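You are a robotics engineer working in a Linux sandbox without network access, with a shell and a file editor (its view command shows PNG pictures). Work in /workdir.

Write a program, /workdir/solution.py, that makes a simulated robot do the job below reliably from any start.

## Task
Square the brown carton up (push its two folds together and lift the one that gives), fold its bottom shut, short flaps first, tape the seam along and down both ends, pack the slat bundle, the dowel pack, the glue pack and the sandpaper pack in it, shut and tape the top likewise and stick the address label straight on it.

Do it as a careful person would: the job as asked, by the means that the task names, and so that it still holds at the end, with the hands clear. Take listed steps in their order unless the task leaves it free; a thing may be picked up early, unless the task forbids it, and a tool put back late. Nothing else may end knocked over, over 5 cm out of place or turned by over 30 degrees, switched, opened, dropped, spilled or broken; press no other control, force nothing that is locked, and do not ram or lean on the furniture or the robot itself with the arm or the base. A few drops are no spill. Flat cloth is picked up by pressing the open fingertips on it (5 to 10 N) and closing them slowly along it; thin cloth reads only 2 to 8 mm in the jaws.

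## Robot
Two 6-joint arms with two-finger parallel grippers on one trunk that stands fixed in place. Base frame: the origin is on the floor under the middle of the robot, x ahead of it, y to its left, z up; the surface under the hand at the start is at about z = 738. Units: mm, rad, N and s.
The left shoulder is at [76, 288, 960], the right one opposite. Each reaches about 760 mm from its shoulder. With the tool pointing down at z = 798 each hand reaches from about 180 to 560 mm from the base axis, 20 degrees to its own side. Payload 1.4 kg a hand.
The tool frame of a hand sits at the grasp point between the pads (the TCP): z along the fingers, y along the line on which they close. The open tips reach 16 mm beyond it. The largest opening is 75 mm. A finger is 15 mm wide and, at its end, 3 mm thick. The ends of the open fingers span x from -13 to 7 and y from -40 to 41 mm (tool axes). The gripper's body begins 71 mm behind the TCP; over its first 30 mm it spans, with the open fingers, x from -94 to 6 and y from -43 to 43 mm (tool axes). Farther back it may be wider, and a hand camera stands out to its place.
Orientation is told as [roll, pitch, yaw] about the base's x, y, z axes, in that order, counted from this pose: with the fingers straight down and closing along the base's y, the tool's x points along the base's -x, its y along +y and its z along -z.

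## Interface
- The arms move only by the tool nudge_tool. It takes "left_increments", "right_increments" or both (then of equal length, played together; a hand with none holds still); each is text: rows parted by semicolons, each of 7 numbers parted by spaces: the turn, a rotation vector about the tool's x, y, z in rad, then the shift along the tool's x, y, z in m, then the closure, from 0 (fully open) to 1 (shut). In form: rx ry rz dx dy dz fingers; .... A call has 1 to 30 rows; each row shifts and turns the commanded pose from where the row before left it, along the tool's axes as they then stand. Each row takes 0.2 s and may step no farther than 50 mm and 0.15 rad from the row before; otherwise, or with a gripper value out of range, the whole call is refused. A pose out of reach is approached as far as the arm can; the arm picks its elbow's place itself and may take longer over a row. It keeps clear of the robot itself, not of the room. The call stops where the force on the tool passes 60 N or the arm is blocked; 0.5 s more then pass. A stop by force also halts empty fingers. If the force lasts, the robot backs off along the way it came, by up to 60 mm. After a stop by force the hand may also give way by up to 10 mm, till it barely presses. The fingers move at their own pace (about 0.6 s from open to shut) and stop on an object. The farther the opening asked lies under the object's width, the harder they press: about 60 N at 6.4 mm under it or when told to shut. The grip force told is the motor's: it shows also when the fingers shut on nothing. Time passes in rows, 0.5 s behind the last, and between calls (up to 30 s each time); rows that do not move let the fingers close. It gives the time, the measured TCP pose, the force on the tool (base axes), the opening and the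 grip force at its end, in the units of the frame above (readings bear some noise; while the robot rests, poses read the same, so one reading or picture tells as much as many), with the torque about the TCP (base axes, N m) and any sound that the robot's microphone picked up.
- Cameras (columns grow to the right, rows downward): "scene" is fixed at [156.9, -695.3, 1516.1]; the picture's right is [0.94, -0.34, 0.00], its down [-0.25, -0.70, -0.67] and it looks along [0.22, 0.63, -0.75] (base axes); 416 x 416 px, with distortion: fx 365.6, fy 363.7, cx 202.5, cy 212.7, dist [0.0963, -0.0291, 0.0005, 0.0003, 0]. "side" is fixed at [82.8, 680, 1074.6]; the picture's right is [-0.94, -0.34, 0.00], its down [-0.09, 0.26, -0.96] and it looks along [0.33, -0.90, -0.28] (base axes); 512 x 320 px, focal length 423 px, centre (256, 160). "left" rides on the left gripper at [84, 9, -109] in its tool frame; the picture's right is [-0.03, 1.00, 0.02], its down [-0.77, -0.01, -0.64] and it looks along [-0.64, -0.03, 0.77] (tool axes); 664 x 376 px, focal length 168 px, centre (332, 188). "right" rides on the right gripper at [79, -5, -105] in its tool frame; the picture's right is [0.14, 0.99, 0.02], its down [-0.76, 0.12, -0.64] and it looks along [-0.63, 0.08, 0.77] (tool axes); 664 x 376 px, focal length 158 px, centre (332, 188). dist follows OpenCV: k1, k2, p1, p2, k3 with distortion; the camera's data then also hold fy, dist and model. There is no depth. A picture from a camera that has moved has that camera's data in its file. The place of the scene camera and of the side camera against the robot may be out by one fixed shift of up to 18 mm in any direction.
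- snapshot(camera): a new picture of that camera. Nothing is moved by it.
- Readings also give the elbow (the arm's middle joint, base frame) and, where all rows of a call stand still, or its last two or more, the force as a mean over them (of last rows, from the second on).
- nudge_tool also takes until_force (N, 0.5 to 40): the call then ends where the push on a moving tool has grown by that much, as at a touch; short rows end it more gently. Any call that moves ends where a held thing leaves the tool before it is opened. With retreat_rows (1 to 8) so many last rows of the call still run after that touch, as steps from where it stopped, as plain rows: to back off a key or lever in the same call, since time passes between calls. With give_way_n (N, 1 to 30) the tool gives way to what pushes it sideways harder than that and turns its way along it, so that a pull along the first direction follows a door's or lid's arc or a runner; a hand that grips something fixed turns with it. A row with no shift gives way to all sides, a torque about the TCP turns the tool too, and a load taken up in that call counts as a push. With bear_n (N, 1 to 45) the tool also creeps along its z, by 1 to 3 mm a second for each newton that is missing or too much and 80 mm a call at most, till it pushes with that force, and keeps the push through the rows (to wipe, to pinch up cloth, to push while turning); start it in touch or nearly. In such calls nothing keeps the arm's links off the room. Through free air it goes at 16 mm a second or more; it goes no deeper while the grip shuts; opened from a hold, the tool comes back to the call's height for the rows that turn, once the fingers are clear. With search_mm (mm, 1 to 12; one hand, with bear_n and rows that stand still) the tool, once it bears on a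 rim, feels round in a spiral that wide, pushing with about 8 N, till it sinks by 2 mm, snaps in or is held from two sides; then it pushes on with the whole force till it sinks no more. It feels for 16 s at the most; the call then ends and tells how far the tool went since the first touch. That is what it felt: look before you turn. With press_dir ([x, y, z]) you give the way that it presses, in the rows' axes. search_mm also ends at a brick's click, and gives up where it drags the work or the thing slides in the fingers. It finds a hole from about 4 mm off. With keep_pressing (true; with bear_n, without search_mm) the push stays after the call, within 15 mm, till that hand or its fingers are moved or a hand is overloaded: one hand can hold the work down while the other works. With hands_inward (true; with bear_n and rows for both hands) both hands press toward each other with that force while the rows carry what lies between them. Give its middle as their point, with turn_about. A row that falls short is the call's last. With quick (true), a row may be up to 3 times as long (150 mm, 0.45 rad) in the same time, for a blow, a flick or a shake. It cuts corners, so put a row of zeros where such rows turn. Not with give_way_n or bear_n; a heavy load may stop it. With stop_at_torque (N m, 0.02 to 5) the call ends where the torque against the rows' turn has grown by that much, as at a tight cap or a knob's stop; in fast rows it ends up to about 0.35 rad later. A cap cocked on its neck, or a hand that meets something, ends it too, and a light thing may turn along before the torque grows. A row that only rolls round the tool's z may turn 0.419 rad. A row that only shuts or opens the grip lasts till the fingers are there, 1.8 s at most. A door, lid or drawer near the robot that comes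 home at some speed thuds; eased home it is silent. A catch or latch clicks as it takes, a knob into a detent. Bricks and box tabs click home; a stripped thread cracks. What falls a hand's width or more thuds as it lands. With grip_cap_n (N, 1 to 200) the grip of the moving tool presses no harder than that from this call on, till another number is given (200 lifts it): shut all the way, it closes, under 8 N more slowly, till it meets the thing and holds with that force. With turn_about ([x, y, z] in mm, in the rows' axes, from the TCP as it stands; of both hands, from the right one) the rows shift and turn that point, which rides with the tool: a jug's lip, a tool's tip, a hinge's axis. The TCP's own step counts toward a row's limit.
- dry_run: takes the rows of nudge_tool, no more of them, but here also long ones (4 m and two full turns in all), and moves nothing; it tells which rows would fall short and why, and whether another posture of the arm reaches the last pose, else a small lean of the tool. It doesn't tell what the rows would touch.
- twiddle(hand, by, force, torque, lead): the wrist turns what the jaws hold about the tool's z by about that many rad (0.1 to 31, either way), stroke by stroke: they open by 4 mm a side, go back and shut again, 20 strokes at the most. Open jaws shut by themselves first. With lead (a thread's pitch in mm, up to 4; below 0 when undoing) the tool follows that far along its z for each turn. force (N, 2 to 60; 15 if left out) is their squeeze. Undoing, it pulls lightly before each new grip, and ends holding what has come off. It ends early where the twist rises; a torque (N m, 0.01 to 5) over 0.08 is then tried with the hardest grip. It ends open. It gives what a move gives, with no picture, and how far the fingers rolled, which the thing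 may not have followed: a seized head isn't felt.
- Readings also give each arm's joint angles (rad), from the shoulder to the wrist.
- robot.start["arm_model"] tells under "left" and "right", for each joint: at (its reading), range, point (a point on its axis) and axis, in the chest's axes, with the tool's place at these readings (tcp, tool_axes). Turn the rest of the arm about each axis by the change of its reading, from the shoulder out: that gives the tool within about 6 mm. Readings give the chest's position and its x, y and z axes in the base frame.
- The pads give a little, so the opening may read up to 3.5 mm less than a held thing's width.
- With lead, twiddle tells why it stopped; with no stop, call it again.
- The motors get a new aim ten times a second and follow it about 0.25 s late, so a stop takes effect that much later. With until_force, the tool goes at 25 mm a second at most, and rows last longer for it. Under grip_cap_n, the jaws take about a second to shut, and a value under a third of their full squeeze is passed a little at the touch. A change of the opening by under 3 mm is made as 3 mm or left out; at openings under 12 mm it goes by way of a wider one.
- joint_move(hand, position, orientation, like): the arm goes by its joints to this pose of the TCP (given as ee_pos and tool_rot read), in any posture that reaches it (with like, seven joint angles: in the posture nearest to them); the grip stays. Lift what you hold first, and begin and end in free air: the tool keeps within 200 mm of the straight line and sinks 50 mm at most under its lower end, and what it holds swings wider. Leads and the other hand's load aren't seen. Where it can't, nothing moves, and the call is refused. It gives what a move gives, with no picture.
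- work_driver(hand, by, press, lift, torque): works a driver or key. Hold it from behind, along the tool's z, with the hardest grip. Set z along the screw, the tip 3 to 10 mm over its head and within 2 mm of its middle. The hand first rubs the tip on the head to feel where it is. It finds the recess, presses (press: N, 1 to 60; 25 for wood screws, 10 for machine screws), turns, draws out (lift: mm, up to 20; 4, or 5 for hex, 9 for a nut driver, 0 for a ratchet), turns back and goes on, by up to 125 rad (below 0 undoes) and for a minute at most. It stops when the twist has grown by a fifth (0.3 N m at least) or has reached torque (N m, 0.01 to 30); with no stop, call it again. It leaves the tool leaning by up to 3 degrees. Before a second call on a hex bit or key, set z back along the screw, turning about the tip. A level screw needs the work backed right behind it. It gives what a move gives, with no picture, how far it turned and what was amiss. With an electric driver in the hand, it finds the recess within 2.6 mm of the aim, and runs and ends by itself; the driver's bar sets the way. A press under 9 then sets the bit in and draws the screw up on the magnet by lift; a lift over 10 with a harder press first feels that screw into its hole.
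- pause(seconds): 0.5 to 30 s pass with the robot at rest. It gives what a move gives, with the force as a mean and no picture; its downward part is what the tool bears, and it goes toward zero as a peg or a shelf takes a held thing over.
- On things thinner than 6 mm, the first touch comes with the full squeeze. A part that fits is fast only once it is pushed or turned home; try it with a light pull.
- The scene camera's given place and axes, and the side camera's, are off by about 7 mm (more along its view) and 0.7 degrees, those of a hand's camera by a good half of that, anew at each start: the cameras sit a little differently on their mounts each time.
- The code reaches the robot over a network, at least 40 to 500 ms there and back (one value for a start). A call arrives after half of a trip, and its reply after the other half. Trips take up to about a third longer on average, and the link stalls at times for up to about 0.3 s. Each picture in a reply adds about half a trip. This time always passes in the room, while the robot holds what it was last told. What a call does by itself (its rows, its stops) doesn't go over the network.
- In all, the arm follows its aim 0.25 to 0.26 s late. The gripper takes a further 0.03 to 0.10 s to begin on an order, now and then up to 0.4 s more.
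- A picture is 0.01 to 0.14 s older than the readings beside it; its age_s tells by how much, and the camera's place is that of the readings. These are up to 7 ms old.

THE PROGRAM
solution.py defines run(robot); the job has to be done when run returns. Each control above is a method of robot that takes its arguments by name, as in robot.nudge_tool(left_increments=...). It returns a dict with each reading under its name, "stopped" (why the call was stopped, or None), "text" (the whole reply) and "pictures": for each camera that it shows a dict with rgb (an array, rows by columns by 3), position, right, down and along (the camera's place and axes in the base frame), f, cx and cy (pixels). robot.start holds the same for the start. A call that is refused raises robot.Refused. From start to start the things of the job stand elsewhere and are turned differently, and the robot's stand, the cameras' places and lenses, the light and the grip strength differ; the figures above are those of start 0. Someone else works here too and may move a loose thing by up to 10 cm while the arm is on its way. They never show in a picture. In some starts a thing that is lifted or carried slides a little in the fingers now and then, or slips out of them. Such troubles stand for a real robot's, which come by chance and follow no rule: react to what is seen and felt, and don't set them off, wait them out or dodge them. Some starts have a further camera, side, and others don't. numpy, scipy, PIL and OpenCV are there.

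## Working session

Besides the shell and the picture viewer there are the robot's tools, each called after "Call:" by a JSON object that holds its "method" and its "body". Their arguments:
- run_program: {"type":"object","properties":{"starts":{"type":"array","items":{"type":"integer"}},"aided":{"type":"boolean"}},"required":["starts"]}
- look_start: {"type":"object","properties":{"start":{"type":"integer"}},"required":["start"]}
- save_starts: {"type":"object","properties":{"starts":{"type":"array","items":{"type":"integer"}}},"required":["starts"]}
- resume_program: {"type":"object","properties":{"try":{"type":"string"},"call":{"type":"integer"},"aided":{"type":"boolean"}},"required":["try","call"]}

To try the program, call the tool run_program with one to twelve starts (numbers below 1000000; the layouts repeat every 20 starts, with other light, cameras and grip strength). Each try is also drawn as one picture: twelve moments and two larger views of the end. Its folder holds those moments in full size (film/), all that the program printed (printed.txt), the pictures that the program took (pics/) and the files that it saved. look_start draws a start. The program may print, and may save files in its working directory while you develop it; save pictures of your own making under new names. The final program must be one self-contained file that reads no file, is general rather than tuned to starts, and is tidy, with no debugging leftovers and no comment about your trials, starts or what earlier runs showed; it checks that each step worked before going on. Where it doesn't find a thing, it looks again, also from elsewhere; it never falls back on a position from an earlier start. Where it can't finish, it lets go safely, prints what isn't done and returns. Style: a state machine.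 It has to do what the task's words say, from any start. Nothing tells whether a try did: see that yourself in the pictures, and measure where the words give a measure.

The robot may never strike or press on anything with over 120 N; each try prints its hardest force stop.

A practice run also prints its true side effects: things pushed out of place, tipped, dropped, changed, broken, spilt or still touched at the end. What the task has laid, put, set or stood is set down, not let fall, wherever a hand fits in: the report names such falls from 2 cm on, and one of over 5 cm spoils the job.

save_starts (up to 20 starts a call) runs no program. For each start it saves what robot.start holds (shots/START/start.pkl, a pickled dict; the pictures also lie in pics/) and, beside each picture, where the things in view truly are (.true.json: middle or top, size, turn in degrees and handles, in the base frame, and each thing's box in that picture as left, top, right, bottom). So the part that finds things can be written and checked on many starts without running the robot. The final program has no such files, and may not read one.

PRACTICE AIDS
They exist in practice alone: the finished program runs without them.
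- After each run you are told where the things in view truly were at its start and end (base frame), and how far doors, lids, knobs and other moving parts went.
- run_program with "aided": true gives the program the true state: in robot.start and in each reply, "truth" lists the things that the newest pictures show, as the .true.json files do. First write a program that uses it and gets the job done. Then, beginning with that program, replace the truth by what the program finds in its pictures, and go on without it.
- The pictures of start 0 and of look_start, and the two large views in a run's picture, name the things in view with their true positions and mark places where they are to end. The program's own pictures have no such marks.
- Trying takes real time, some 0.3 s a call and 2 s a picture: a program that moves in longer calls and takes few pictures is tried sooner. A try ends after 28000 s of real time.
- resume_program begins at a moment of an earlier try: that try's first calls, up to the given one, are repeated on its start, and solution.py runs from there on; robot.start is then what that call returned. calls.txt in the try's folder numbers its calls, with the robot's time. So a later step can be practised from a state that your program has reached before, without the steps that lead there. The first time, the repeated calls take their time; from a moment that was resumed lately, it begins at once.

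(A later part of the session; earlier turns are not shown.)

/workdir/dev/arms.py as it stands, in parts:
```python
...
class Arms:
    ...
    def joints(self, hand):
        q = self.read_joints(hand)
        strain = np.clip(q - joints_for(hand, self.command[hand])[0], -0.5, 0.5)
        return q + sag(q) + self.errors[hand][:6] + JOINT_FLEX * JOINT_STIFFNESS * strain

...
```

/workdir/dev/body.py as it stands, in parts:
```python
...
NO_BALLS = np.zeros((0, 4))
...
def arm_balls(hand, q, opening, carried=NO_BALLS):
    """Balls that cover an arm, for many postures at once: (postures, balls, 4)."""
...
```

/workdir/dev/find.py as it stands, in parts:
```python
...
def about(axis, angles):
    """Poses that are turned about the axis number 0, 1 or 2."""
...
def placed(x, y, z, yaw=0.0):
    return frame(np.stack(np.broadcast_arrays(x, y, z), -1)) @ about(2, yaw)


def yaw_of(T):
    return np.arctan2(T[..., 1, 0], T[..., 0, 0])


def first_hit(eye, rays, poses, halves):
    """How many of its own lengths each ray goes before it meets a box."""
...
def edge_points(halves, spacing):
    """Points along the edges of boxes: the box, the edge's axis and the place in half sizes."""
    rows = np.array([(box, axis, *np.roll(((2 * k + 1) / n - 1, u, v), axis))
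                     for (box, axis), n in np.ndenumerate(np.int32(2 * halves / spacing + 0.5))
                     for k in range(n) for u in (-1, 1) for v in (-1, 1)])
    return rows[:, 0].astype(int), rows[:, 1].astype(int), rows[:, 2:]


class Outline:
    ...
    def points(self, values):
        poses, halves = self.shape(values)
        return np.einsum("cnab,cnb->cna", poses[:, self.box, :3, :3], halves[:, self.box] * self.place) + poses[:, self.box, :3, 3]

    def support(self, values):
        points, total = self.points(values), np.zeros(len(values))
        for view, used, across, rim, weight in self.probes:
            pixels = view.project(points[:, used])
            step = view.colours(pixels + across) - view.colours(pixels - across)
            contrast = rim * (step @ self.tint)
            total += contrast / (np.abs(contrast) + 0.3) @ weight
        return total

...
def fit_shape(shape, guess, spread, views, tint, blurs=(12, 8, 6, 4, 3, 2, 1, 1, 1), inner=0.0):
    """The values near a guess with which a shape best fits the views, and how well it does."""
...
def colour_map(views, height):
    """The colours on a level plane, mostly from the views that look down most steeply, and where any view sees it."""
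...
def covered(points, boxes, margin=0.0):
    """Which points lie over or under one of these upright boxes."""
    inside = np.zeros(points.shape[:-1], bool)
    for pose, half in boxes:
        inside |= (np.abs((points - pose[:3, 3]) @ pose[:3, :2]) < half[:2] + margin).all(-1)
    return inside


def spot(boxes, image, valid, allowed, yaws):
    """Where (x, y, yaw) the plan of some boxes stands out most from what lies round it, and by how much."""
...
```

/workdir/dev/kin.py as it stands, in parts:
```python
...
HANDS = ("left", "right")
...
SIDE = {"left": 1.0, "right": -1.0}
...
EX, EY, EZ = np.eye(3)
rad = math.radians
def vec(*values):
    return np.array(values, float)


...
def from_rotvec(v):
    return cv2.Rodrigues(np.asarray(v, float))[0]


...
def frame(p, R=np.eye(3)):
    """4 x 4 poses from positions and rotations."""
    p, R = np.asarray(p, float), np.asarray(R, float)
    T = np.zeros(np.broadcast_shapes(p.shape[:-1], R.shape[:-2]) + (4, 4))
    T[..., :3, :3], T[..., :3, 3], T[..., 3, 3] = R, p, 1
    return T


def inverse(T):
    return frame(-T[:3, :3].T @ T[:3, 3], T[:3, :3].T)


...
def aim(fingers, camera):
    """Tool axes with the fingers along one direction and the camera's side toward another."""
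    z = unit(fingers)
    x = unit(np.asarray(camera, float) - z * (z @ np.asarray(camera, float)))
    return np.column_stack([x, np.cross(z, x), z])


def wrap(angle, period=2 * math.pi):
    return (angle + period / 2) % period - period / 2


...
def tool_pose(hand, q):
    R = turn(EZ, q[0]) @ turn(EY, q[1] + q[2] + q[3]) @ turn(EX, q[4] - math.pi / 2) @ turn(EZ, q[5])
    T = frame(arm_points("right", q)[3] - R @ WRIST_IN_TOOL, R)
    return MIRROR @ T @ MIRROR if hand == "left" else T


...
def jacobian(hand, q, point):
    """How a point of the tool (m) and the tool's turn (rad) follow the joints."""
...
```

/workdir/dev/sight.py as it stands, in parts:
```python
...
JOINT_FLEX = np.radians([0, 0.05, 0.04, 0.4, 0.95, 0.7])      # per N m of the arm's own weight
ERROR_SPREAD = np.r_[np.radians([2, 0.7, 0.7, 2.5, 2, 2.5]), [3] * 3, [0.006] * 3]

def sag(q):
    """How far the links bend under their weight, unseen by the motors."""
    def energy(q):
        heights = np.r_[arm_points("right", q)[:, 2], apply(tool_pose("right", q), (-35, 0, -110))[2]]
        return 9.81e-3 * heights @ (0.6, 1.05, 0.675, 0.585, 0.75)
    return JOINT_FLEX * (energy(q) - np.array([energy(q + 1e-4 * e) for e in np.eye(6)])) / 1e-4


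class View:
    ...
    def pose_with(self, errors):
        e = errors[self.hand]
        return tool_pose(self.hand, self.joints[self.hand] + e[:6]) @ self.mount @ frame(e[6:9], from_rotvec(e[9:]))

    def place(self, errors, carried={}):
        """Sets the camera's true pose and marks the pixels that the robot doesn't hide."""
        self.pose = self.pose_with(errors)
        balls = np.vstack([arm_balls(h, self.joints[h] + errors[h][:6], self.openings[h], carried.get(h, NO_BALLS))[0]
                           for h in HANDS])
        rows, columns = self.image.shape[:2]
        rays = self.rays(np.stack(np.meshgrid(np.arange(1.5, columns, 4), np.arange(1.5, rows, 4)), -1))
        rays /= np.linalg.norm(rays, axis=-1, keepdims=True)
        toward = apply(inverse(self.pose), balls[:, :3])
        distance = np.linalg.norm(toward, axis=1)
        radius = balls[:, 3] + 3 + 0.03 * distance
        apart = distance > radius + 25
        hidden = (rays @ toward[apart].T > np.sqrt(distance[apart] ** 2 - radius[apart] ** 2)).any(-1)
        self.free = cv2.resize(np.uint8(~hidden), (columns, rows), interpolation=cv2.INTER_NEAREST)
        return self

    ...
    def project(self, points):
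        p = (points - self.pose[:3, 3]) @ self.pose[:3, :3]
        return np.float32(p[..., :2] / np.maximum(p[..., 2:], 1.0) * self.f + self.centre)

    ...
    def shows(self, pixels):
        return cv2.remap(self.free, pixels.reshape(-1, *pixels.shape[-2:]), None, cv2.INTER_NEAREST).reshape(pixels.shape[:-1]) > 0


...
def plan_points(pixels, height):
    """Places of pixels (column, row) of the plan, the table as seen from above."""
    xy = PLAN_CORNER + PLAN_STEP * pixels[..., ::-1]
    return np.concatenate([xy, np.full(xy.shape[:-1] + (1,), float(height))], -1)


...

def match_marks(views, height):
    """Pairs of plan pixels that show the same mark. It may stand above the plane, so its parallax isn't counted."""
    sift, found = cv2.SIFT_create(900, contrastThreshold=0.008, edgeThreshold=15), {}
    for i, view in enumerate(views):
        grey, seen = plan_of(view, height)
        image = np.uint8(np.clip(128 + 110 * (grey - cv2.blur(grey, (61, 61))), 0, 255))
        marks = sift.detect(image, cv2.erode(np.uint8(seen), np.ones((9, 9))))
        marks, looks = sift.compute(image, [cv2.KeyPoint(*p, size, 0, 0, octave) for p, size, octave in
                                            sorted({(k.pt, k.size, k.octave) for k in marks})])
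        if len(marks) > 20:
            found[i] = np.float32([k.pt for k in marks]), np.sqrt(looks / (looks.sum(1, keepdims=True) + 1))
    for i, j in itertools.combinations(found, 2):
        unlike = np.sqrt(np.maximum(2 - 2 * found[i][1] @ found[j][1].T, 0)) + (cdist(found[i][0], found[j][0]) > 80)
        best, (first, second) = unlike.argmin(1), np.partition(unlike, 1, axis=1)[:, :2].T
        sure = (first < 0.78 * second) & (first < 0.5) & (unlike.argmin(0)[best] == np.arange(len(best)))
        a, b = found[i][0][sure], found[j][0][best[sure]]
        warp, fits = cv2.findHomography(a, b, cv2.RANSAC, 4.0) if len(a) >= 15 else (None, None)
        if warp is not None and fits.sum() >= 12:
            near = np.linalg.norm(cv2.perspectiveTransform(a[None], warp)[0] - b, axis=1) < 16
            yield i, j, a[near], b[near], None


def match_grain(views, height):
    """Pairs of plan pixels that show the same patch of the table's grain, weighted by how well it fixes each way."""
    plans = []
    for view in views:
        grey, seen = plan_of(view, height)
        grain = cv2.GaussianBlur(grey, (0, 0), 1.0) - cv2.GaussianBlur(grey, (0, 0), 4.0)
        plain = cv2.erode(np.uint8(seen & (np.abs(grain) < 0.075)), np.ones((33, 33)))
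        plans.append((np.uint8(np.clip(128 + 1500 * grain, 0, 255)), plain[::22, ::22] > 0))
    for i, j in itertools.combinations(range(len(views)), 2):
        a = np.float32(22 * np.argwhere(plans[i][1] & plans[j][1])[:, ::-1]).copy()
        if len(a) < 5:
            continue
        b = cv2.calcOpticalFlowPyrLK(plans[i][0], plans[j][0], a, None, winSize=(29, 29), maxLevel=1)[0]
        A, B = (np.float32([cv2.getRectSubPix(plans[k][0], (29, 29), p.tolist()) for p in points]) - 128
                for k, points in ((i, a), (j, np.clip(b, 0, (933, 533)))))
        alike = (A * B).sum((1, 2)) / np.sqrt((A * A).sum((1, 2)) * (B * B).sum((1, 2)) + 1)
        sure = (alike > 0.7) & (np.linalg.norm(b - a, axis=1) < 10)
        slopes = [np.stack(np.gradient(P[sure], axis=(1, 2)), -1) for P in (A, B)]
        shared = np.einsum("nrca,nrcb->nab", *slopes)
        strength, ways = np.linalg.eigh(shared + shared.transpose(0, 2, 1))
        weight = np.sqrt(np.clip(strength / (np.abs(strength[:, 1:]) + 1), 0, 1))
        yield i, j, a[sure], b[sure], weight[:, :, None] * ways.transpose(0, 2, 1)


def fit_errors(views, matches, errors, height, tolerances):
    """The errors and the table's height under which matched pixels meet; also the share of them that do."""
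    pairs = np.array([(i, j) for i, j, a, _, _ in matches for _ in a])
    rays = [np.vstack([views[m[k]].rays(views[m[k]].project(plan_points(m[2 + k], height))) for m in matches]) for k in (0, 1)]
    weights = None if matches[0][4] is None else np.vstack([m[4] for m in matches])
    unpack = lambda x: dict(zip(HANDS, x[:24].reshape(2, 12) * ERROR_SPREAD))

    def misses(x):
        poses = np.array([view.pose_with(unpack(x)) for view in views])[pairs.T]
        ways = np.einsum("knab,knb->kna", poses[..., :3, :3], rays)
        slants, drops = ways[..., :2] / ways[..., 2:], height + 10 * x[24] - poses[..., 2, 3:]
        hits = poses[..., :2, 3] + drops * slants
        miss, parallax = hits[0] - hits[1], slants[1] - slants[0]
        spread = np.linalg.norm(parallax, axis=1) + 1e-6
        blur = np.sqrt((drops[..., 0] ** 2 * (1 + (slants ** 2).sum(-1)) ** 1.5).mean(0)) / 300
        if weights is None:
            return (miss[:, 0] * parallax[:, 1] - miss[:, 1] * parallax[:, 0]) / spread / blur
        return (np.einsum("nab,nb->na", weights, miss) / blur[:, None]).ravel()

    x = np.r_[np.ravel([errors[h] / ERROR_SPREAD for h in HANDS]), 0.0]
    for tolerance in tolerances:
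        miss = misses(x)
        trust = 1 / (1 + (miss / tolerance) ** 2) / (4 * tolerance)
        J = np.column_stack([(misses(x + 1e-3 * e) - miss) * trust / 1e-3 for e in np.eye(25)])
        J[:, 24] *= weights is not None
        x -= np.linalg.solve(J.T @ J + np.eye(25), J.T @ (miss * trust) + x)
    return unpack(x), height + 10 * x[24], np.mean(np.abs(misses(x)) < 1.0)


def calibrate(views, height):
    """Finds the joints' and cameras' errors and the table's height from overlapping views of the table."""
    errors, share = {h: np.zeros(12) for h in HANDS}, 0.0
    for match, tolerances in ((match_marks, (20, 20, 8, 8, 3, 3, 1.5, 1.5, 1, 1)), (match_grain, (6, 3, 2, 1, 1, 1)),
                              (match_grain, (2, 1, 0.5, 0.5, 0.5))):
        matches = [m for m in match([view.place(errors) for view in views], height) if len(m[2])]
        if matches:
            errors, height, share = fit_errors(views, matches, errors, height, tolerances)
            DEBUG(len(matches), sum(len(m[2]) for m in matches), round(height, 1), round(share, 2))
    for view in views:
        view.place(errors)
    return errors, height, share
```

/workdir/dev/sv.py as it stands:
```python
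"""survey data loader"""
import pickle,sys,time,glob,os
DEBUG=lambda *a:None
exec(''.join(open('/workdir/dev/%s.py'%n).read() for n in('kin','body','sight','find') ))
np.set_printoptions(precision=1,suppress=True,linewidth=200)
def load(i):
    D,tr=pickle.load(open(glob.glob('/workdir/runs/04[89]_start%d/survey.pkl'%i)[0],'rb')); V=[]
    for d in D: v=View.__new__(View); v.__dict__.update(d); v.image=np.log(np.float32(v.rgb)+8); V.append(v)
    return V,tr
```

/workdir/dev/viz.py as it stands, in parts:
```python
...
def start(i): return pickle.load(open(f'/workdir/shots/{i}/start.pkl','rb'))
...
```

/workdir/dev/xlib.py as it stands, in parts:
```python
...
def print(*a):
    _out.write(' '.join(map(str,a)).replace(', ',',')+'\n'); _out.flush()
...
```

View /workdir/pics/z.png

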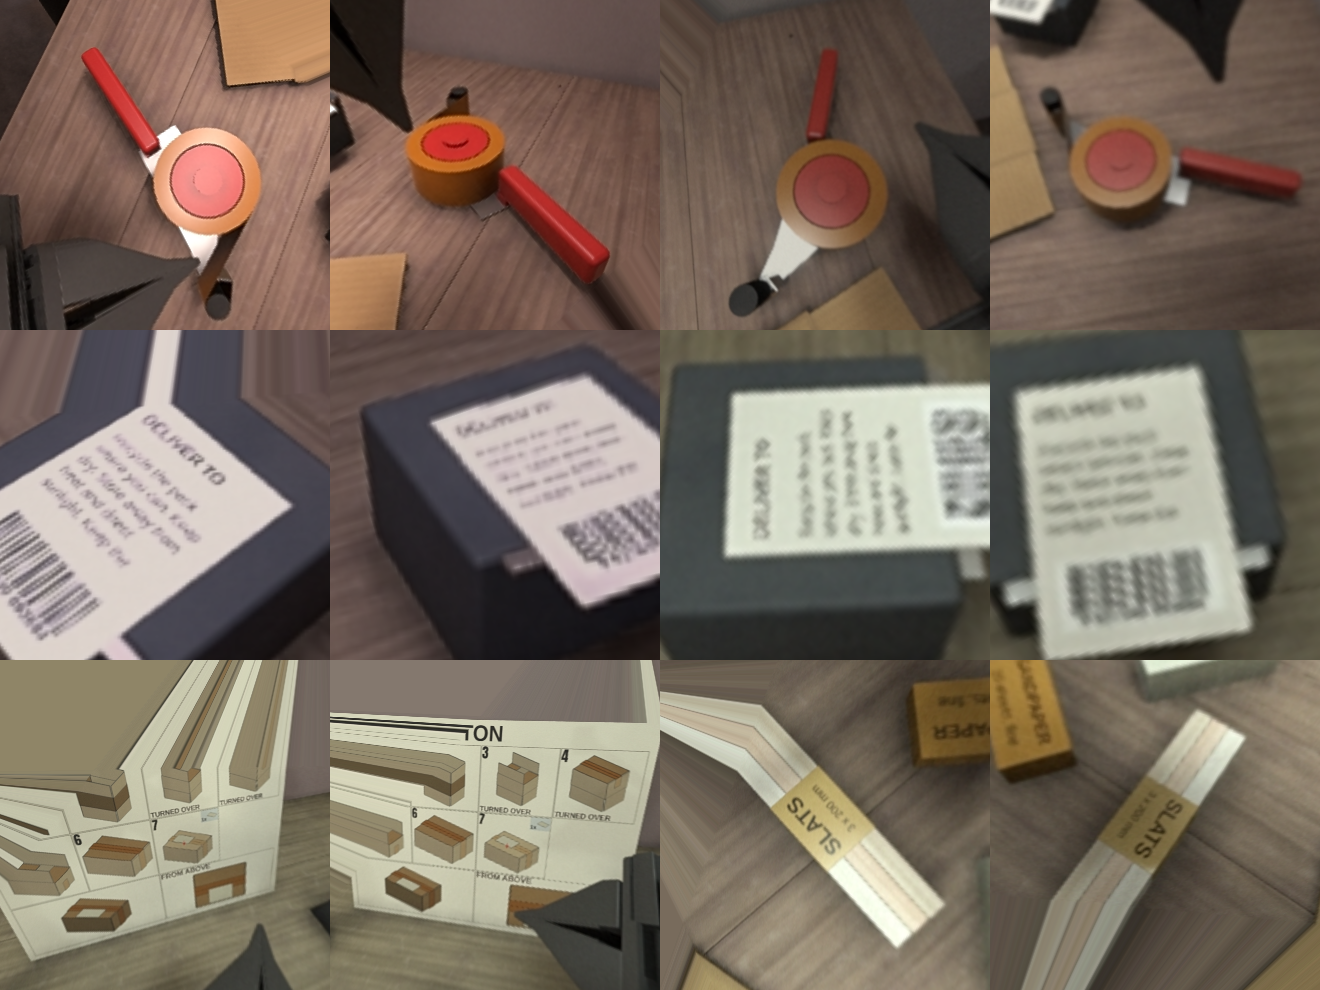

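```bash
cd /workdir/dev; cat > things.py <<'E'


# ---------------------------------------------------------------- the things on the table
PACKS = ("slat bundle", "sandpaper pack", "glue pack", "dowel pack")
KINDS = {  # half sizes, the share by which they vary, and the colours (red, green, blue) that set it off from the table
    "tape gun": ((153, 62, 29), 0.003, (1, -0.9, -0.1)),
    "flat carton": ((205, 135.5, 5.5), 0.003, (0.7, 0.9, -1)),
    "feeder": ((54, 60, 37.5), 0.01, (-1, -0.5, 0.8)),
    "leaflet": ((55, 210, 1), 0.003, (0, 0, 1)),
    "dowel pack": ((42, 23.5, 16), 0.06, (-2, 2, 0)),
    "sandpaper pack": ((49.5, 25.5, 12), 0.06, (1, 0.2, -1)),
    "slat bundle": ((100, 22.5, 11.5), 0.04, (0, 0.5, 0.5)),
    "glue pack": ((54.5, 20, 17), 0.06, (-0.8, -0.2, 1.6)),
}
GUN_PARTS = ([(placed(-93, -17.5, 0), vec(60, 11, 15))]
             + [(placed(32, 9, 0, rad(30 * k)), vec(52.5, 14.2, 24)) for k in range(6)])
GUN_BOXES = [(placed(-93, -17.5, 0), vec(60, 11, 15)), (placed(32, 9, 0), vec(50, 50, 29)),
             (placed(112, -28, 0, rad(-30)), vec(48, 22, 29))]


class Thing:
    """Something that stands on the table; its pose is that of its middle."""

    def __init__(self, name, pose):
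        self.name, self.pose, self.half, self.tint = name, pose, vec(*KINDS[name][0]), vec(*KINDS[name][2])

    def boxes(self, pose=None):
        """The room that it takes."""
        parts = {"tape gun": GUN_BOXES, "feeder": [(placed(-17, 0, 0), vec(71, 60, 39))],
                 "leaflet": [(placed(42, 0, 132) @ about(1, rad(35)), vec(8, 215, 165)), (placed(42, 0, 0), vec(97, 215, 5))]}
        pose = self.pose if pose is None else pose
        return [(pose @ part, half) for part, half in parts.get(self.name, [(np.eye(4), self.half)])]

    def shape(self, values):
        pose = placed(*values[:, :4].T)[:, None]
        if self.name == "tape gun":
            parts, halves = map(np.array, zip(*GUN_PARTS))
            return pose @ placed(0, 0, self.half[2]) @ parts, np.broadcast_to(halves, (len(values),) + halves.shape)
        return pose @ placed(0, 0, values[:, None, 6]), values[:, None, 4:]

    def search(self, views, table, allowed, others, yaws):
        """Looks for it on the map of the table and then fits its shape; tells how sure that is."""
        colours, seen = colour_map(views, table + 1.3 * self.half[2])
        valid = seen & ~covered(MAP, others, 8)
        parts = GUN_PARTS if self.name == "tape gun" else [(np.eye(4), self.half)]
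        (x, y, yaw), contrast = spot(parts, colours @ self.tint, valid, allowed, yaws)
        spread = np.r_[8, 8, 1, rad(5), KINDS[self.name][1] * self.half]
        values, fit = fit_shape(self.shape, np.r_[x, y, table, yaw, self.half], spread, views, self.tint)
        self.pose, self.half = placed(*values[:2], table + values[6], values[3]), values[4:]
        return contrast, fit
E
sed -i "s/'find')/'find','things')/" sv.py
python3 - <<'E'
s=open('/workdir/dev/sv.py').read()
s=s.replace("    return V,tr","""    import json
    for f in glob.glob('/workdir/shots/%d/pics/*.true.json'%i):
        for t in json.load(open(f))['things']: tr.setdefault(t['name'],t)
    return V,tr""")
open('/workdir/dev/sv.py','w').write(s)
E
cat > f1.py <<'E'
from sv import *
from multiprocessing import Pool
cv2.setNumThreads(1)
C=pickle.load(open('cal.pkl','rb'))
def true(tr,n):
    m={'tape gun':'red tape gun','flat carton':'brown carton','feeder':'address label','leaflet':'carton leaflet'}.get(n,n)
    if m not in tr: return None,None
    t=tr[m]; T=placed(*t['centre'],rad(t['yaw']))
    return T@{'flat carton':placed(85,0,0),'feeder':placed(0,31,0,rad(90)),'leaflet':placed(0,-41,0,rad(90))}.get(n,np.eye(4)),np.array(t['size'])
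def f(i):
    V,tr=load(i); e,z=C[i]; V=[v.place(e) for v in V]; others=[]; o={}; t=time.time()
    for n in KINDS:
        th=Thing(n,None); yaws=np.radians({'tape gun':range(-90,91,10),'flat carton':range(-140,-39,6),'feeder':range(-40,41,10),'leaflet':range(-42,43,6)}.get(n,range(0,180,12)))
        c,q=th.search(V,z,(MAP[...,0]>(0 if n=='tape gun' else 200))&(MAP[...,1]<(-0 if n=='feeder' else 600)),others,yaws); others+=th.boxes(); T,size=true(tr,n)
        if n=='leaflet': others.append((th.pose@placed(200,0,0),vec(255,260,1)))
        if T is not None: o[n]=np.r_[(inverse(T)@th.pose)[:2,3],np.degrees(wrap(yaw_of(th.pose)-yaw_of(T),math.pi)),(2*th.half-size)*(n in PACKS),c,q]
    return o,time.time()-t
R=Pool(2).map(f,range(20),1); print('time',R[0][1]); np.set_printoptions(precision=2)
for n in KINDS:
    I=[i for i in range(20) if n in R[i][0]]; A=np.array([R[i][0][n] for i in I]); m=np.median(A,0); bad=(np.abs(A-m)[:,:3]>(9,9,5)).any(1)
    print(n,len(A),'med',m[:6].round(1),'sd',A[~bad].std(0)[:6].round(1),'c/fit',m[6:],A[~bad].min(0)[6:])
    for i,a in zip(np.array(I)[bad],A[bad]): print('    bad',i,a[:6].round(),a[6:])
E
OMP_NUM_THREADS=1 python3 f1.py
```

```text
multiprocessing.pool.RemoteTraceback: 
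"""
Traceback (most recent call last):
  File "/workdir/dev/f1.py", line 14, in f
    c,q=th.search(V,z,(MAP[...,0]>(0 if n=='tape gun' else 200))&(MAP[...,1]<(-0 if n=='feeder' else 600)),others,yaws); others+=th.boxes(); T,size=true(tr,n)
        ~~~~~~~~~^^^^^^^^^^^^^^^^^^^^^^^^^^^^^^^^^^^^^^^^^^^^^^^^^^^^^^^^^^^^^^^^^^^^^^^^^^^^^^^^^^^^^^^^^^^^^^^^^^^^^^
  File "<string>", line 575, in search
  File "<string>", line 483, in fit_shape
  File "<string>", line 464, in support
  File "<string>", line 461, in points
ValueError: operands could not be broadcast together with shapes (251,828,3) (828,251,3) 
"""

The above exception was the direct cause of the following exception:

Traceback (most recent call last):
  File "/workdir/dev/f1.py", line 18, in <module>
    R=Pool(2).map(f,range(20),1); print('time',R[0][1]); np.set_printoptions(precision=2)
ValueError: operands could not be broadcast together with shapes (251,828,3) (828,251,3) 
```

```bash
cd /workdir/dev; python3 - <<'E'
s=open('find.py').read()
old=s[s.index('        return np.einsum("cnab,cnb->cna"'):s.index('    def support')]
s=s.replace(old,'''        poses = poses[..., :3, :].swapaxes(-1, -2)
        return np.concatenate([self.place[self.box == b] @ (halves[:, b, :, None] * poses[:, b, :3]) + poses[:, b, 3:]
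                               for b in range(poses.shape[1])], 1)

''')
open('find.py','w').write(s)
E
OMP_NUM_THREADS=1 python3 f1.py
```

```text
time 6.021636962890625
tape gun 20 med [0.3 2.3 0.  0.  0.  0. ] sd [3.9 4.1 0.8 0.  0.  0. ] c/fit [0.35 0.33] [0.2  0.26]
    bad 0 [-1. -9. -0. -0. -0. -0.] [0.54 0.41]
    bad 3 [ 4. 18.  2. -0. -0. -0.] [0.22 0.37]
    bad 4 [30. -2.  3. -0. -0.  0.] [0.34 0.34]
    bad 5 [-21.  11.  -4.  -0.  -0.  -0.] [0.32 0.34]
    bad 8 [14.  2.  1. -0. -0. -0.] [0.41 0.37]
    bad 10 [-14.  -6.  -2.  -0.  -0.  -0.] [0.31 0.32]
    bad 11 [-9. 15. -1. -0. -0. -0.] [0.35 0.33]
    bad 13 [10.  2.  1. -0. -0. -0.] [0.37 0.35]
    bad 14 [15.  4.  1. -0. -0.  0.] [0.29 0.13]
    bad 17 [-11. -17.  -0.  -0.  -0.  -0.] [0.37 0.3 ]
    bad 18 [ -1. -12.  -2.  -0.  -0.   0.] [0.35 0.32]
    bad 19 [21.  6.  2. -0. -0. -0.] [0.4  0.34]
flat carton 20 med [ 1.4 -3.5  0.5  0.   0.   0. ] sd [4.4 3.6 0.8 0.  0.  0. ] c/fit [0.34 0.25] [0.27 0.19]
    bad 3 [-16.   6.   2.   0.   0.   0.] [0.34 0.27]
    bad 4 [-15.   4.   4.   0.   0.   0.] [0.29 0.22]
    bad 8 [  2. -41.   2.   0.   0.   0.] [0.26 0.11]
    bad 10 [13. -3. -0.  0.  0.  0.] [0.34 0.2 ]
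    bad 11 [  2. -17.  -0.   0.   0.   0.] [0.34 0.28]
    bad 14 [-113.   14.   35.    0.    0.    0.] [0.2  0.05]
    bad 15 [  6. -65.   2.   0.   0.   0.] [0.24 0.11]
    bad 17 [ 11. -14.  -1.   0.   0.   0.] [0.34 0.27]
    bad 18 [13.  1. -1.  0.  0.  0.] [0.34 0.26]
    bad 19 [-11.  -5.   2.   0.   0.   0.] [0.24 0.21]
numpy/_core/_methods.py:222: RuntimeWarning: Degrees of freedom <= 0 for slice
  ret = _var(a, axis=axis, dtype=dtype, out=out, ddof=ddof,
numpy/_core/_methods.py:180: RuntimeWarning: invalid value encountered in divide
  arrmean = um.true_divide(arrmean, div, out=arrmean,
numpy/_core/_methods.py:211: RuntimeWarning: invalid value encountered in divide
  ret = um.true_divide(
Traceback (most recent call last):
  File "/workdir/dev/f1.py", line 21, in <module>
    print(n,len(A),'med',m[:6].round(1),'sd',A[~bad].std(0)[:6].round(1),'c/fit',m[6:],A[~bad].min(0)[6:])
                                                                                       ~~~~~~~~~~~^^^
ValueError: zero-size array to reduction operation minimum which has no identity
```

```bash
cd /workdir/dev; python3 - <<'E'
from sv import *
C=pickle.load(open('cal.pkl','rb'))
for i in (5,6,12):
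    o=pickle.load(open('old/e_047_start%d.pkl'%i,'rb'))
    for h in HANDS:
        for e in o+[C[i][0]]: print(i,h[0],np.degrees(e[h][:6]),e[h][6:9],np.degrees(e[h][9:]))
V,tr=load(5)
for v in V[1::2]: print(v.joints['right'],np.degrees(sag(v.joints['right'])),v.place(C[5][0]).pose[:3,3],v.pose[:3,2])
E
```

```text
5 l [ 2.3  0.1 -0.3 -2.3 -0.3  0.7] [ 1.1 -1.2 -2.5] [0.1 0.3 0.2]
5 l [ 2.3 -0.7 -0.6 -1.2 -0.4  1. ] [ 0.7 -0.4 -2. ] [0.1 0.2 0.1]
5 l [ 1.9 -0.8  0.2 -2.3 -0.4  1.2] [ 1.8 -0.9 -1.3] [ 0.1  0.1 -0. ]
5 r [-3.1 -0.1  0.9  2.7 -1.8  0.2] [ 5.7  2.8 -1.6] [-0.5  0.2 -0. ]
5 r [-2.7  0.4  0.   3.2 -1.8  0.2] [ 4.3  2.2 -3. ] [-0.6  0.2  0.1]
5 r [-2.9 -0.  -0.   3.5 -1.7  0.5] [ 2.2  2.  -0.9] [-0.5  0.5  0.3]
6 l [-1.4  0.1  0.3  1.3  0.2  1.2] [ 1.2 -2.8  7.5] [0.2 0.2 0.1]
6 l [-1.3  0.6 -1.1  2.8  0.1  1.4] [ 0.8 -2.6  6.4] [0.1 0.2 0.1]
6 l [-1.7 -0.6  0.8  1.4  0.3  1.4] [ 1.8 -1.4  6.1] [-0.   0.  -0.1]
6 r [ 0.9 -0.2 -0.2 -0.5  0.9  0.8] [2.4 1.1 3.8] [0.1 0.1 0. ]
6 r [ 1.3  0.  -0.8  0.   1.   0.9] [1.7 0.9 5.1] [0.1 0.2 0.2]
6 r [ 1.1 -0.4 -0.3 -0.3  1.4  1.1] [2.4 1.3 2.5] [-0.2  0.3  0.2]
12 l [-1.4 -0.5  0.5  3.1  0.5  4.5] [0.4 0.5 4.9] [-0.2  0.  -0.1]
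12 l [-1.1 -0.5  0.2  3.3  0.6  4.4] [ 0.6 -1.4  5.3] [-0.3  0.1 -0.1]
12 l [-0.9 -0.5  0.3  3.3  0.9  4.7] [0.4 3.1 3. ] [-0.2  0.  -0.1]
12 r [ 0.4 -0.4 -0.4  1.9 -1.5 -1.2] [-0.   1.7  0.2] [0.1 0.3 0.2]
12 r [ 0.5  0.2 -1.   2.2 -1.4 -1.1] [1.8 0.2 0.5] [-0.   0.1  0. ]
12 r [-0.1  0.  -0.   1.4 -1.  -1.3] [ 0.8  1.8 -0.6] [0.1 0.5 0.4]
[-0.3  0.   1.5  1.2  1.7 -0.2] [ 0.   0.3  0.2  0.2 -0.1  0. ] [ 231.9 -396.  1131.9] [ 0.8 -0.2 -0.5]
[0.1 0.5 1.9 1.3 0.9 1.1] [ 0.   0.4  0.1 -0.3  0.2  0. ] [ 334.5 -160.7 1048. ] [-0.3  0.1 -0.9]
[-0.5  0.2  2.2  0.3  1.1  1.9] [ 0.   0.3  0.2  0.2  0.2 -0. ] [ 423.4 -366.3 1028.9] [ 0.1 -0.2 -1. ]
[ 0.1  0.2  2.3 -0.2  1.3  1.9] [ 0.   0.3  0.2  0.4  0.1 -0. ] [ 417.7 -149.  1021.4] [ 0.5 -0.3 -0.8]
[0.5 0.5 1.4 1.4 2.1 1.1] [ 0.   0.4  0.2 -0.1 -0.1  0. ] [ 301.8 -105.1 1005.4] [ 0.5 -0.7 -0.5]
[-0.7 -0.1  1.7  1.3  1.8 -0.4] [ 0.   0.2  0.2  0.1 -0.1  0. ] [ 126.8 -444.9 1132.2] [ 0.5 -0.4 -0.7]
[ 0.3  0.6  1.7  1.1  2.5 -1.6] [ 0.   0.4  0.2 -0.1 -0.3 -0. ] [ 467.5 -328.6 1046.8] [-0.2 -0.3 -0.9]
[ 0.   0.2  2.3  1.   2.4 -1.8] [ 0.   0.3  0.1 -0.2 -0.3 -0. ] [ 338.6 -443.6 1021.2] [-0.5 -0.2 -0.8]
[ 0.7  0.1  2.2  1.4  1.6 -1.8] [ 0.   0.2  0.1 -0.3 -0.1 -0. ] [ 306.  -269.8  975.4] [-0.8  0.1 -0.6]
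```

```bash
cd /workdir/dev; cat >> sv.py <<'E'
def crop(v,c,r,sets=(),n=330):
    """view v re-centred on c; sets = [(poses,halves,colour)]"""
    c=np.asarray(c,float); eye=v.pose[:3,3]; R=aim(c-eye,EZ); g=np.linspace(-r,r,n); X,Y=np.meshgrid(g,g); px=v.project(c+X[...,None]*R[:,1]-Y[...,None]*R[:,0])
    im=np.ascontiguousarray(np.uint8(255*(np.clip(np.exp(v.colours(px))-8,0,255)/255*(.5+.5*v.shows(px))[...,None])**.8))
    for poses,halves,col in sets:
        b,_,u=edge_points(halves,r/25); P=np.einsum('nab,nb->na',poses[b,:3,:3],halves[b]*u)+poses[b,:3,3]; P=P[first_hit(eye,P-eye,poses,halves)>.998]
        d=(P-eye)@R; d=d[d[:,2]>1]; d=d[:,:2]/d[:,2:]*np.linalg.norm(c-eye)/r*(n-1)/2
        for a,bb in d:
            y,x=int(round((n-1)/2-a)),int(round((n-1)/2+bb))
            if 0<=y<n and 0<=x<n: im[y:y+2,x:x+1]=col
    return im
def sheet(ims,cols=4):
    ims=list(ims)
    while len(ims)%cols: ims.append(ims[0]*0)
    cv2.imwrite('/workdir/pics/z.png',np.vstack([np.hstack(ims[k:k+cols]) for k in range(0,len(ims),cols)])[...,::-1])
def best_views(V,c,r,k=2):
    P=c+np.random.randn(50,3)*r*(.5,.5,.1)
    return sorted(V,key=lambda v:np.linalg.norm(v.pose[:3,3]-c)-600*v.shows(v.project(P)).mean())[:k]
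def true(tr,n):
    m={'tape gun':'red tape gun','flat carton':'brown carton','feeder':'address label','leaflet':'carton leaflet'}.get(n,n)
    if m not in tr: return None,None
    t=tr[m]; T=placed(*t['centre'],rad(t['yaw']))
    return T@{'flat carton':placed(85,0,3.5),'feeder':placed(0,31,-38,rad(90)),'leaflet':placed(0,-41,-131,rad(90))}.get(n,np.eye(4)),np.array(t['size'])
E
cat > m2.py <<'E'
from sv import *
C=pickle.load(open('cal.pkl','rb')); ims=[]
for i,n in((4,'tape gun'),(5,'tape gun'),(3,'flat carton'),(15,'flat carton'),(5,'feeder'),(9,'leaflet')):
    V,tr=load(i); e,zt=C[i]; V=[v.place(e) for v in V]; T,size=true(tr,n); th=Thing(n,T); r=th.half.max()*1.3+20
    p,h=th.shape(np.r_[T[:2,3],zt,yaw_of(T),th.half][None])
    ims+=[crop(v,T[:3,3],r,[(p[0],h[0],(0,255,255))]) for v in best_views(V,T[:3,3],r)]
sheet(ims)
E
python3 m2.py
```

```text
(no output)
```

View /workdir/pics/z.png

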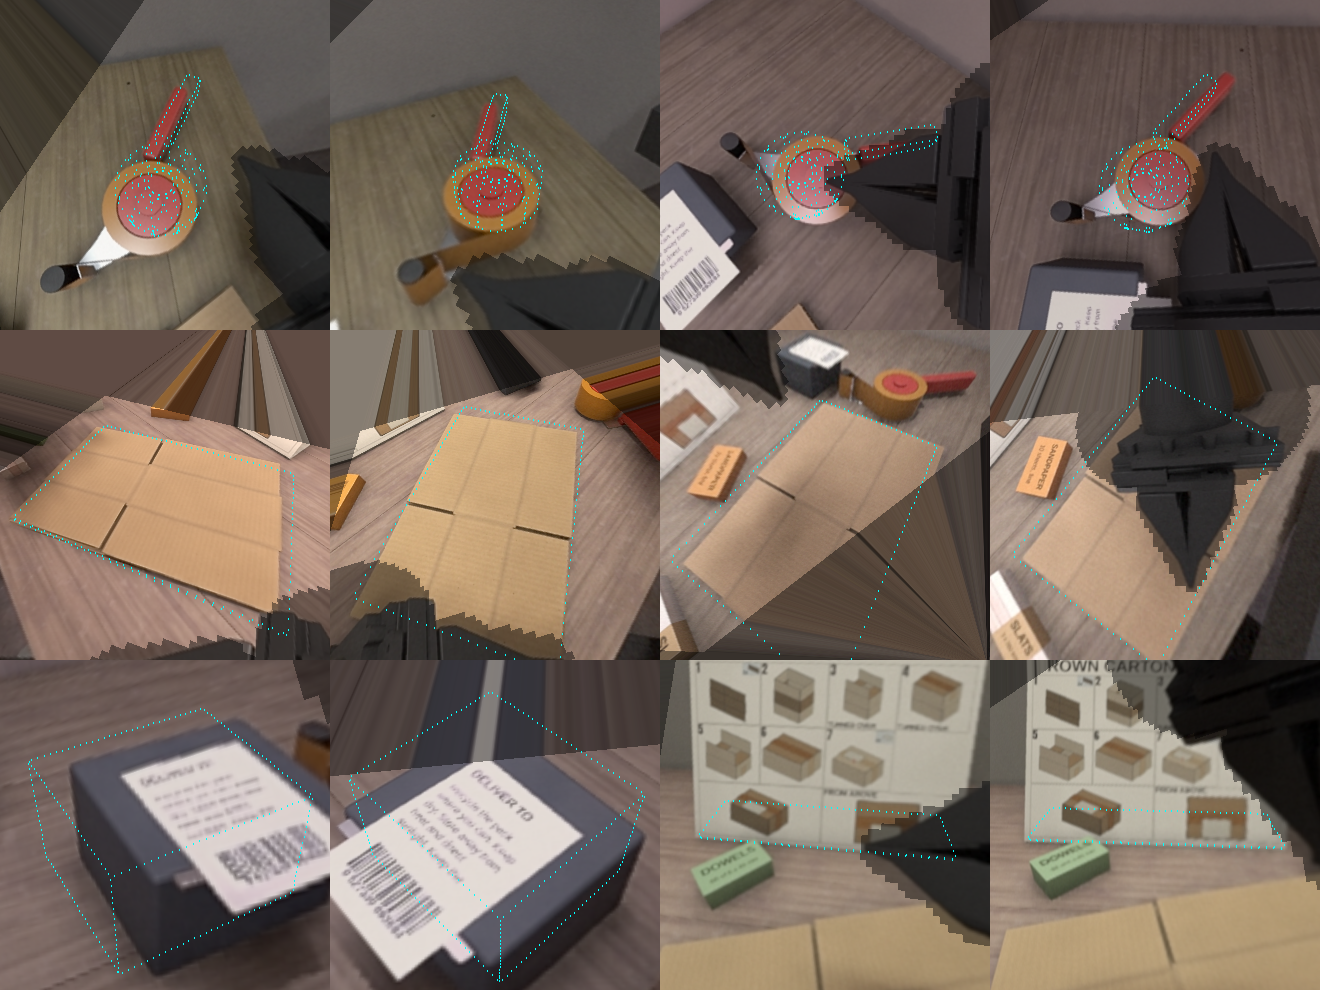

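```bash
cd /workdir/dev; cp sight.py old/sight_v1.py; python3 - <<'E'
s=open('sight.py').read()
s=s.replace("ERROR_SPREAD = np.r_[np.radians([2, 0.7, 0.7, 2.5, 2, 2.5]), [3] * 3, [0.006] * 3]","ERROR_SPREAD = np.r_[np.radians([0.7, 0.7, 0.7, 2.5, 2, 2.5]), [3] * 3, [0.006] * 3, 10, 7, 5]")
s=s.replace("return tool_pose(self.hand, self.joints[self.hand] + e[:6]) @ self.mount @ frame(e[6:9], from_rotvec(e[9:]))","return frame(e[12:]) @ tool_pose(self.hand, self.joints[self.hand] + e[:6]) @ self.mount @ frame(e[6:9], from_rotvec(e[9:12]))")
s=s.replace("x[:24].reshape(2, 12)","x[:-1].reshape(2, -1)").replace("x[24]","x[-1]").replace("np.eye(25)","np.eye(len(x))").replace("J[:, 24]","J[:, -1]").replace("np.zeros(12)","0 * ERROR_SPREAD")
s=s.replace("def match_marks(views, height):","def match_marks(views, height, skip=()):").replace("def match_grain(views, height):","def match_grain(views, height, skip=()):")
s=s.replace("    plans = []\n","    plans, bare = [], ~covered(plan_points(np.stack(np.meshgrid(np.arange(934), np.arange(534)), -1), height), skip, 15)\n").replace("np.uint8(seen & (np.abs(grain)","np.uint8(seen & bare & (np.abs(grain)")
s=s.replace("def calibrate(views, height):","def calibrate(views, height, skip):").replace("for view in views], height) if len","for view in views], height, skip) if len")
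open('sight.py','w').write(s)
E
cat > c1.py <<'E'
from sv import *
from multiprocessing import Pool
cv2.setNumThreads(1)
def f(i):
    V,tr=load(i); t=time.time(); e,z,s=calibrate(V,740,[(true(tr,'flat carton')[0],vec(205,135,5))]); zt=tr['brown carton']['foot_top_z'][0]; A=[];B=[]
    for n in PACKS+('tape gun','flat carton'):
        T,size=true(tr,n); th=Thing(n,T); half=size/2 if n in PACKS else th.half
        v,q=fit_shape(th.shape,np.r_[T[:2,3],z,yaw_of(T),half],[10,10,.1,.05,.1,.1,.1],V,th.tint); A.append(v[0]+1j*v[1]); B.append(T[0,3]+1j*T[1,3])
    A=np.array(A);B=np.array(B); k=((B-B.mean())*(A-A.mean()).conj()).sum()/(abs(A-A.mean())**2).sum(); G=lambda p:(p-A.mean())*k/abs(k)+B.mean(); o={}
    for h in HANDS:
        b=60+300j*SIDE[h]; d=G(b+e[h][12]+1j*e[h][13])-b; o[h]=np.r_[e[h][:12],d.real,d.imag,e[h][14]+zt-z]; o[h][0]-=SIDE[h]*np.angle(k)
    print(i,'z %.1f'%(z-zt),'sh %.2f'%s,'rot %.1f sc %.3f'%(np.degrees(np.angle(k)),abs(k)),np.round(B.mean()-A.mean()),'res',abs(G(A)-B).round(),flush=True); return e,z,o
R=Pool(2).map(f,range(20),1); pickle.dump([r[:2] for r in R],open('cal.pkl','wb')); pickle.dump([r[2] for r in R],open('gauge.pkl','wb'))
E=np.array([r[2][h]*np.r_[[1]*13,-SIDE[h],1] for r in R for h in HANDS]); Q=np.degrees(E[:,:6]); print('mean',Q.mean(0),E[:,6:9].mean(0),np.degrees(E[:,9:12].mean(0)),E[:,12:].mean(0)); print('sd',Q.std(0),E[:,6:9].std(0),np.degrees(E[:,9:12].std(0)),E[:,12:].std(0))
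X=np.c_[Q,np.ones(40)]; c=np.linalg.lstsq(X,E[:,12:],rcond=None)[0]; print(c.T,(E[:,12:]-X@c).std(0))
print(-jacobian('right',vec(.3,.3,1.5,1.34,1.566,.3),(0,0,0))[:3]*1000*rad(1))
E
OMP_NUM_THREADS=1 python3 c1.py
```

```text
1 z -5.7 sh 0.79 rot -0.5 sc 0.997 (8-6j) res [1. 2. 3. 3. 3. 1.]
0 z -2.8 sh 0.89 rot -0.0 sc 0.993 (7+2j) res [1. 2. 2. 1. 4. 3.]
2 z -3.3 sh 0.96 rot 0.5 sc 0.998 (3+1j) res [8. 4. 7. 4. 2. 3.]
3 z -2.0 sh 0.84 rot -0.9 sc 1.001 (5-5j) res [1. 2. 2. 2. 0. 1.]
4 z -2.7 sh 0.84 rot -1.2 sc 1.005 (8-7j) res [2. 3. 4. 0. 6. 1.]
5 z -2.6 sh 0.88 rot 0.0 sc 1.001 (6-2j) res [0. 1. 1. 0. 1. 1.]
6 z 1.4 sh 0.86 rot -0.3 sc 1.002 (6+1j) res [2. 3. 1. 1. 2. 4.]
7 z -3.2 sh 0.86 rot -0.3 sc 0.997 (9+4j) res [1. 3. 3. 0. 1. 4.]
8 z -5.6 sh 0.87 rot -0.2 sc 1.000 (-5+4j) res [2. 2. 1. 1. 3. 7.]
9 z -1.7 sh 0.88 rot -0.1 sc 1.006 (3-1j) res [2. 1. 1. 1. 6. 3.]
10 z -3.3 sh 0.90 rot 0.6 sc 1.000 (-2+6j) res [4. 1. 1. 2. 2. 3.]
11 z -1.9 sh 0.92 rot -0.2 sc 0.998 (12+0j) res [1. 2. 2. 1. 1. 3.]
12 z -3.0 sh 0.87 rot -0.6 sc 0.995 (11-3j) res [3. 1. 2. 2. 3. 2.]
13 z -1.7 sh 0.94 rot -0.2 sc 1.000 (2-0j) res [1. 1. 2. 2. 1. 0.]
14 z -2.9 sh 0.92 rot -0.7 sc 0.990 (9+3j) res [5. 1. 2. 2. 3. 5.]
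15 z -1.5 sh 0.87 rot -0.3 sc 1.005 (10+0j) res [1. 1. 2. 1. 4. 2.]
16 z -6.1 sh 0.90 rot -0.4 sc 0.986 (1-2j) res [9. 1. 7. 5. 4. 3.]
17 z -3.0 sh 0.88 rot 0.2 sc 0.986 (9+4j) res [3. 3. 4. 4. 7. 6.]
18 z -3.9 sh 0.96 rot 0.2 sc 0.991 (-12+7j) res [2. 4. 2. 2. 3. 2.]
19 z -4.5 sh 0.91 rot -0.4 sc 0.993 (2+2j) res [1. 4. 2. 3. 3. 1.]
mean [-0.1 -0.4  0.1  0.6 -0.2  0.4] [ 0.6  0.4 -0. ] [-0.1  0.1  0. ] [ 4.4 -0.9  3. ]
sd [0.4 0.3 0.3 2.1 1.3 2.3] [2.2 1.9 2.7] [0.1 0.2 0.2] [9.9 3.8 2.1]
[[ 0.9  2.   9.3  3.8 -0.3 -0.1  2.2]
 [-5.9  2.4 -1.5 -0.1  2.8 -0.6  0.7]
 [ 1.4  4.8 -1.4 -0.5 -0.4 -0.1  5.6]] [2.  2.  1.6]
[[ 1.8 -0.2  4.   4.  -0.9 -0. ]
 [-5.1 -0.1  1.2  1.2  2.8 -0.8]
 [-0.   5.   3.7 -0.7  0.2 -0. ]]
```

```bash
cd /workdir/dev; cat > c2.py <<'E'
from sv import *
G=pickle.load(open('gauge.pkl','rb')); S=[pickle.load(open('../shots/%d/start.pkl'%i,'rb')) for i in range(20)]
Q0=np.array([np.delete(S[i][h+'_joint angles'],2) for i in range(20) for h in HANDS]); E=np.array([G[i][h]*np.r_[[1]*13,-SIDE[h],1] for i in range(20) for h in HANDS])
np.set_printoptions(precision=2); print(Q0[::2].mean(0),Q0[::2].std(0)); print(Q0[1::2].mean(0),Q0[1::2].std(0))
d=lambda q,e:(tool_pose('right',q)-tool_pose('right',q+e[:6]))[:3,3]
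r=np.array([e[12:]-d(q,e) for q,e in zip(Q0,E)]); print('start',r[::2].mean(0),r[::2].std(0),r[1::2].mean(0),r[1::2].std(0), (r[::2]*(1,-1,1)-r[1::2]).std(0))
for k in (0,1):
    f=lambda x:np.array([e[12:]-d(x[:6],e)-x[6:] for e in E[k::2]])
    x=least_squares(lambda x:np.r_[f(x).ravel(),3*(x[:6]-Q0.mean(0))],np.r_[Q0.mean(0),0,0,0]).x; print(x,f(x).std(0),tool_pose('right',x[:6])[:3,3])
E
python3 c2.py
```

```text
[0.13 0.23 1.6  1.32 1.57 0.13] [0.46 0.13 0.13 0.07 0.01 0.46]
[0.36 0.27 1.55 1.32 1.57 0.36] [0.44 0.11 0.12 0.07 0.01 0.44]
start [2.98 0.12 5.43] [3.31 5.18 2.23] [ 0.81 -1.03  5.59] [3.05 4.88 2.3 ] [4.87 5.21 2.2 ]
[ 0.01  0.56  1.75  0.83  1.66  0.33  3.41 -0.93  5.94] [1.57 2.12 2.06] [ 401.34 -298.48  822.67]
[-0.03  0.27  2.23  0.6   1.58 -0.18  1.38  0.51  5.04] [2.32 2.01 2.  ] [ 313.81 -317.38  813.28]
```

```bash
cd /workdir/dev; python3 - <<'E'
s=open('sight.py').read()
s=s.replace('''ERROR_SPREAD = np.r_[np.radians([0.7, 0.7, 0.7, 2.5, 2, 2.5]), [3] * 3, [0.006] * 3, 10, 7, 5]
''','''ERROR_SPREAD = np.r_[np.radians([0.5, 0.6, 0.5, 2.5, 2, 2.5]), [3] * 3, [0.005] * 3, [1.5] * 3]
MIDDLE_POSTURE = vec(0, 0.42, 2.0, 0.72, 1.57, 0)


def error_modes(hand):
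    """Errors of the joints, of the camera's place and turn, and of the arm's foot. They cancel at the tool in mid reach."""
    modes = np.diag(ERROR_SPREAD)
    modes[12:, :6] = -1000 * jacobian(hand, MIDDLE_POSTURE, (0, 0, 0))[:3] * ERROR_SPREAD[:6]
    return modes
''')
s=s.replace('''        balls = np.vstack([arm_balls(h, self.joints[h] + errors[h][:6], self.openings[h], carried.get(h, NO_BALLS))[0]
                           for h in HANDS])''','''        balls = np.vstack([arm_balls(h, self.joints[h] + errors[h][:6], self.openings[h], carried.get(h, NO_BALLS))[0]
                           + (*errors[h][12:], 0) for h in HANDS])''')
s=s.replace('''    unpack = lambda x: dict(zip(HANDS, x[:-1].reshape(2, -1) * ERROR_SPREAD))
''','''    modes = {h: error_modes(h) for h in HANDS}
    unpack = lambda x: {h: modes[h] @ part for h, part in zip(HANDS, np.split(x[:-1], 2))}
''').replace("np.ravel([errors[h] / ERROR_SPREAD for h in HANDS])","np.ravel([np.linalg.solve(modes[h], errors[h]) for h in HANDS])")
open('sight.py','w').write(s)
E
OMP_NUM_THREADS=1 python3 c1.py | head -22
```

```text
1 z -8.1 sh 0.77 rot -0.6 sc 0.993 (2-0j) res [2. 1. 3. 4. 6. 2.]
0 z -5.5 sh 0.88 rot -0.2 sc 0.992 (3+2j) res [1. 2. 1. 2. 5. 3.]
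2 z -5.7 sh 0.89 rot -0.4 sc 0.995 (3-1j) res [7. 5. 3. 3. 2. 1.]
3 z -4.0 sh 0.82 rot -0.6 sc 0.998 (3-0j) res [1. 3. 1. 2. 2. 2.]
4 z -4.2 sh 0.82 rot -0.0 sc 1.005 (3-1j) res [1. 0. 2. 0. 4. 3.]
5 z -4.1 sh 0.87 rot -0.1 sc 1.002 (4-2j) res [1. 1. 1. 1. 2. 1.]
7 z -4.5 sh 0.88 rot -0.1 sc 0.997 (6+1j) res [1. 3. 3. 0. 1. 3.]
6 z -0.2 sh 0.85 rot -0.2 sc 1.001 (2+0j) res [2. 3. 1. 1. 2. 3.]
8 z -5.0 sh 0.87 rot -0.1 sc 0.998 (3+3j) res [2. 2. 3. 1. 2. 6.]
9 z -4.4 sh 0.88 rot 0.0 sc 1.003 (3+0j) res [1. 2. 1. 1. 4. 3.]
10 z -6.4 sh 0.89 rot -0.0 sc 1.001 (3+0j) res [4. 1. 1. 3. 3. 4.]
11 z -6.1 sh 0.93 rot -0.2 sc 1.000 (3+1j) res [2. 1. 2. 1. 2. 3.]
12 z -4.7 sh 0.83 rot -0.2 sc 0.999 (2-1j) res [2. 2. 5. 2. 3. 2.]
13 z -3.9 sh 0.94 rot -0.2 sc 1.001 (2-0j) res [1. 1. 2. 2. 2. 0.]
14 z -5.3 sh 0.90 rot -0.2 sc 0.993 (4+3j) res [3. 1. 1. 2. 3. 5.]
15 z -5.0 sh 0.89 rot -0.2 sc 1.003 (4+1j) res [0. 1. 1. 1. 3. 2.]
16 z -8.8 sh 0.90 rot -0.2 sc 0.988 1j res [9. 1. 6. 3. 2. 3.]
17 z -5.4 sh 0.86 rot -0.2 sc 0.990 (2+3j) res [1. 2. 3. 3. 5. 7.]
18 z -5.1 sh 0.94 rot -0.1 sc 0.997 (2+0j) res [1. 2. 2. 2. 1. 2.]
19 z -6.7 sh 0.90 rot -0.2 sc 0.994 (1-3j) res [1. 4. 2. 3. 2. 1.]
mean [-0.1 -0.4  0.1  0.6 -0.2  0.4] [ 0.6  0.6 -0.1] [-0.1  0.1  0. ] [ 4.6 -0.8  3.1]
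sd [0.3 0.3 0.2 2.2 1.3 2.3] [2.2 2.  2.7] [0.1 0.2 0.1] [10.4  3.7  2.3]
```

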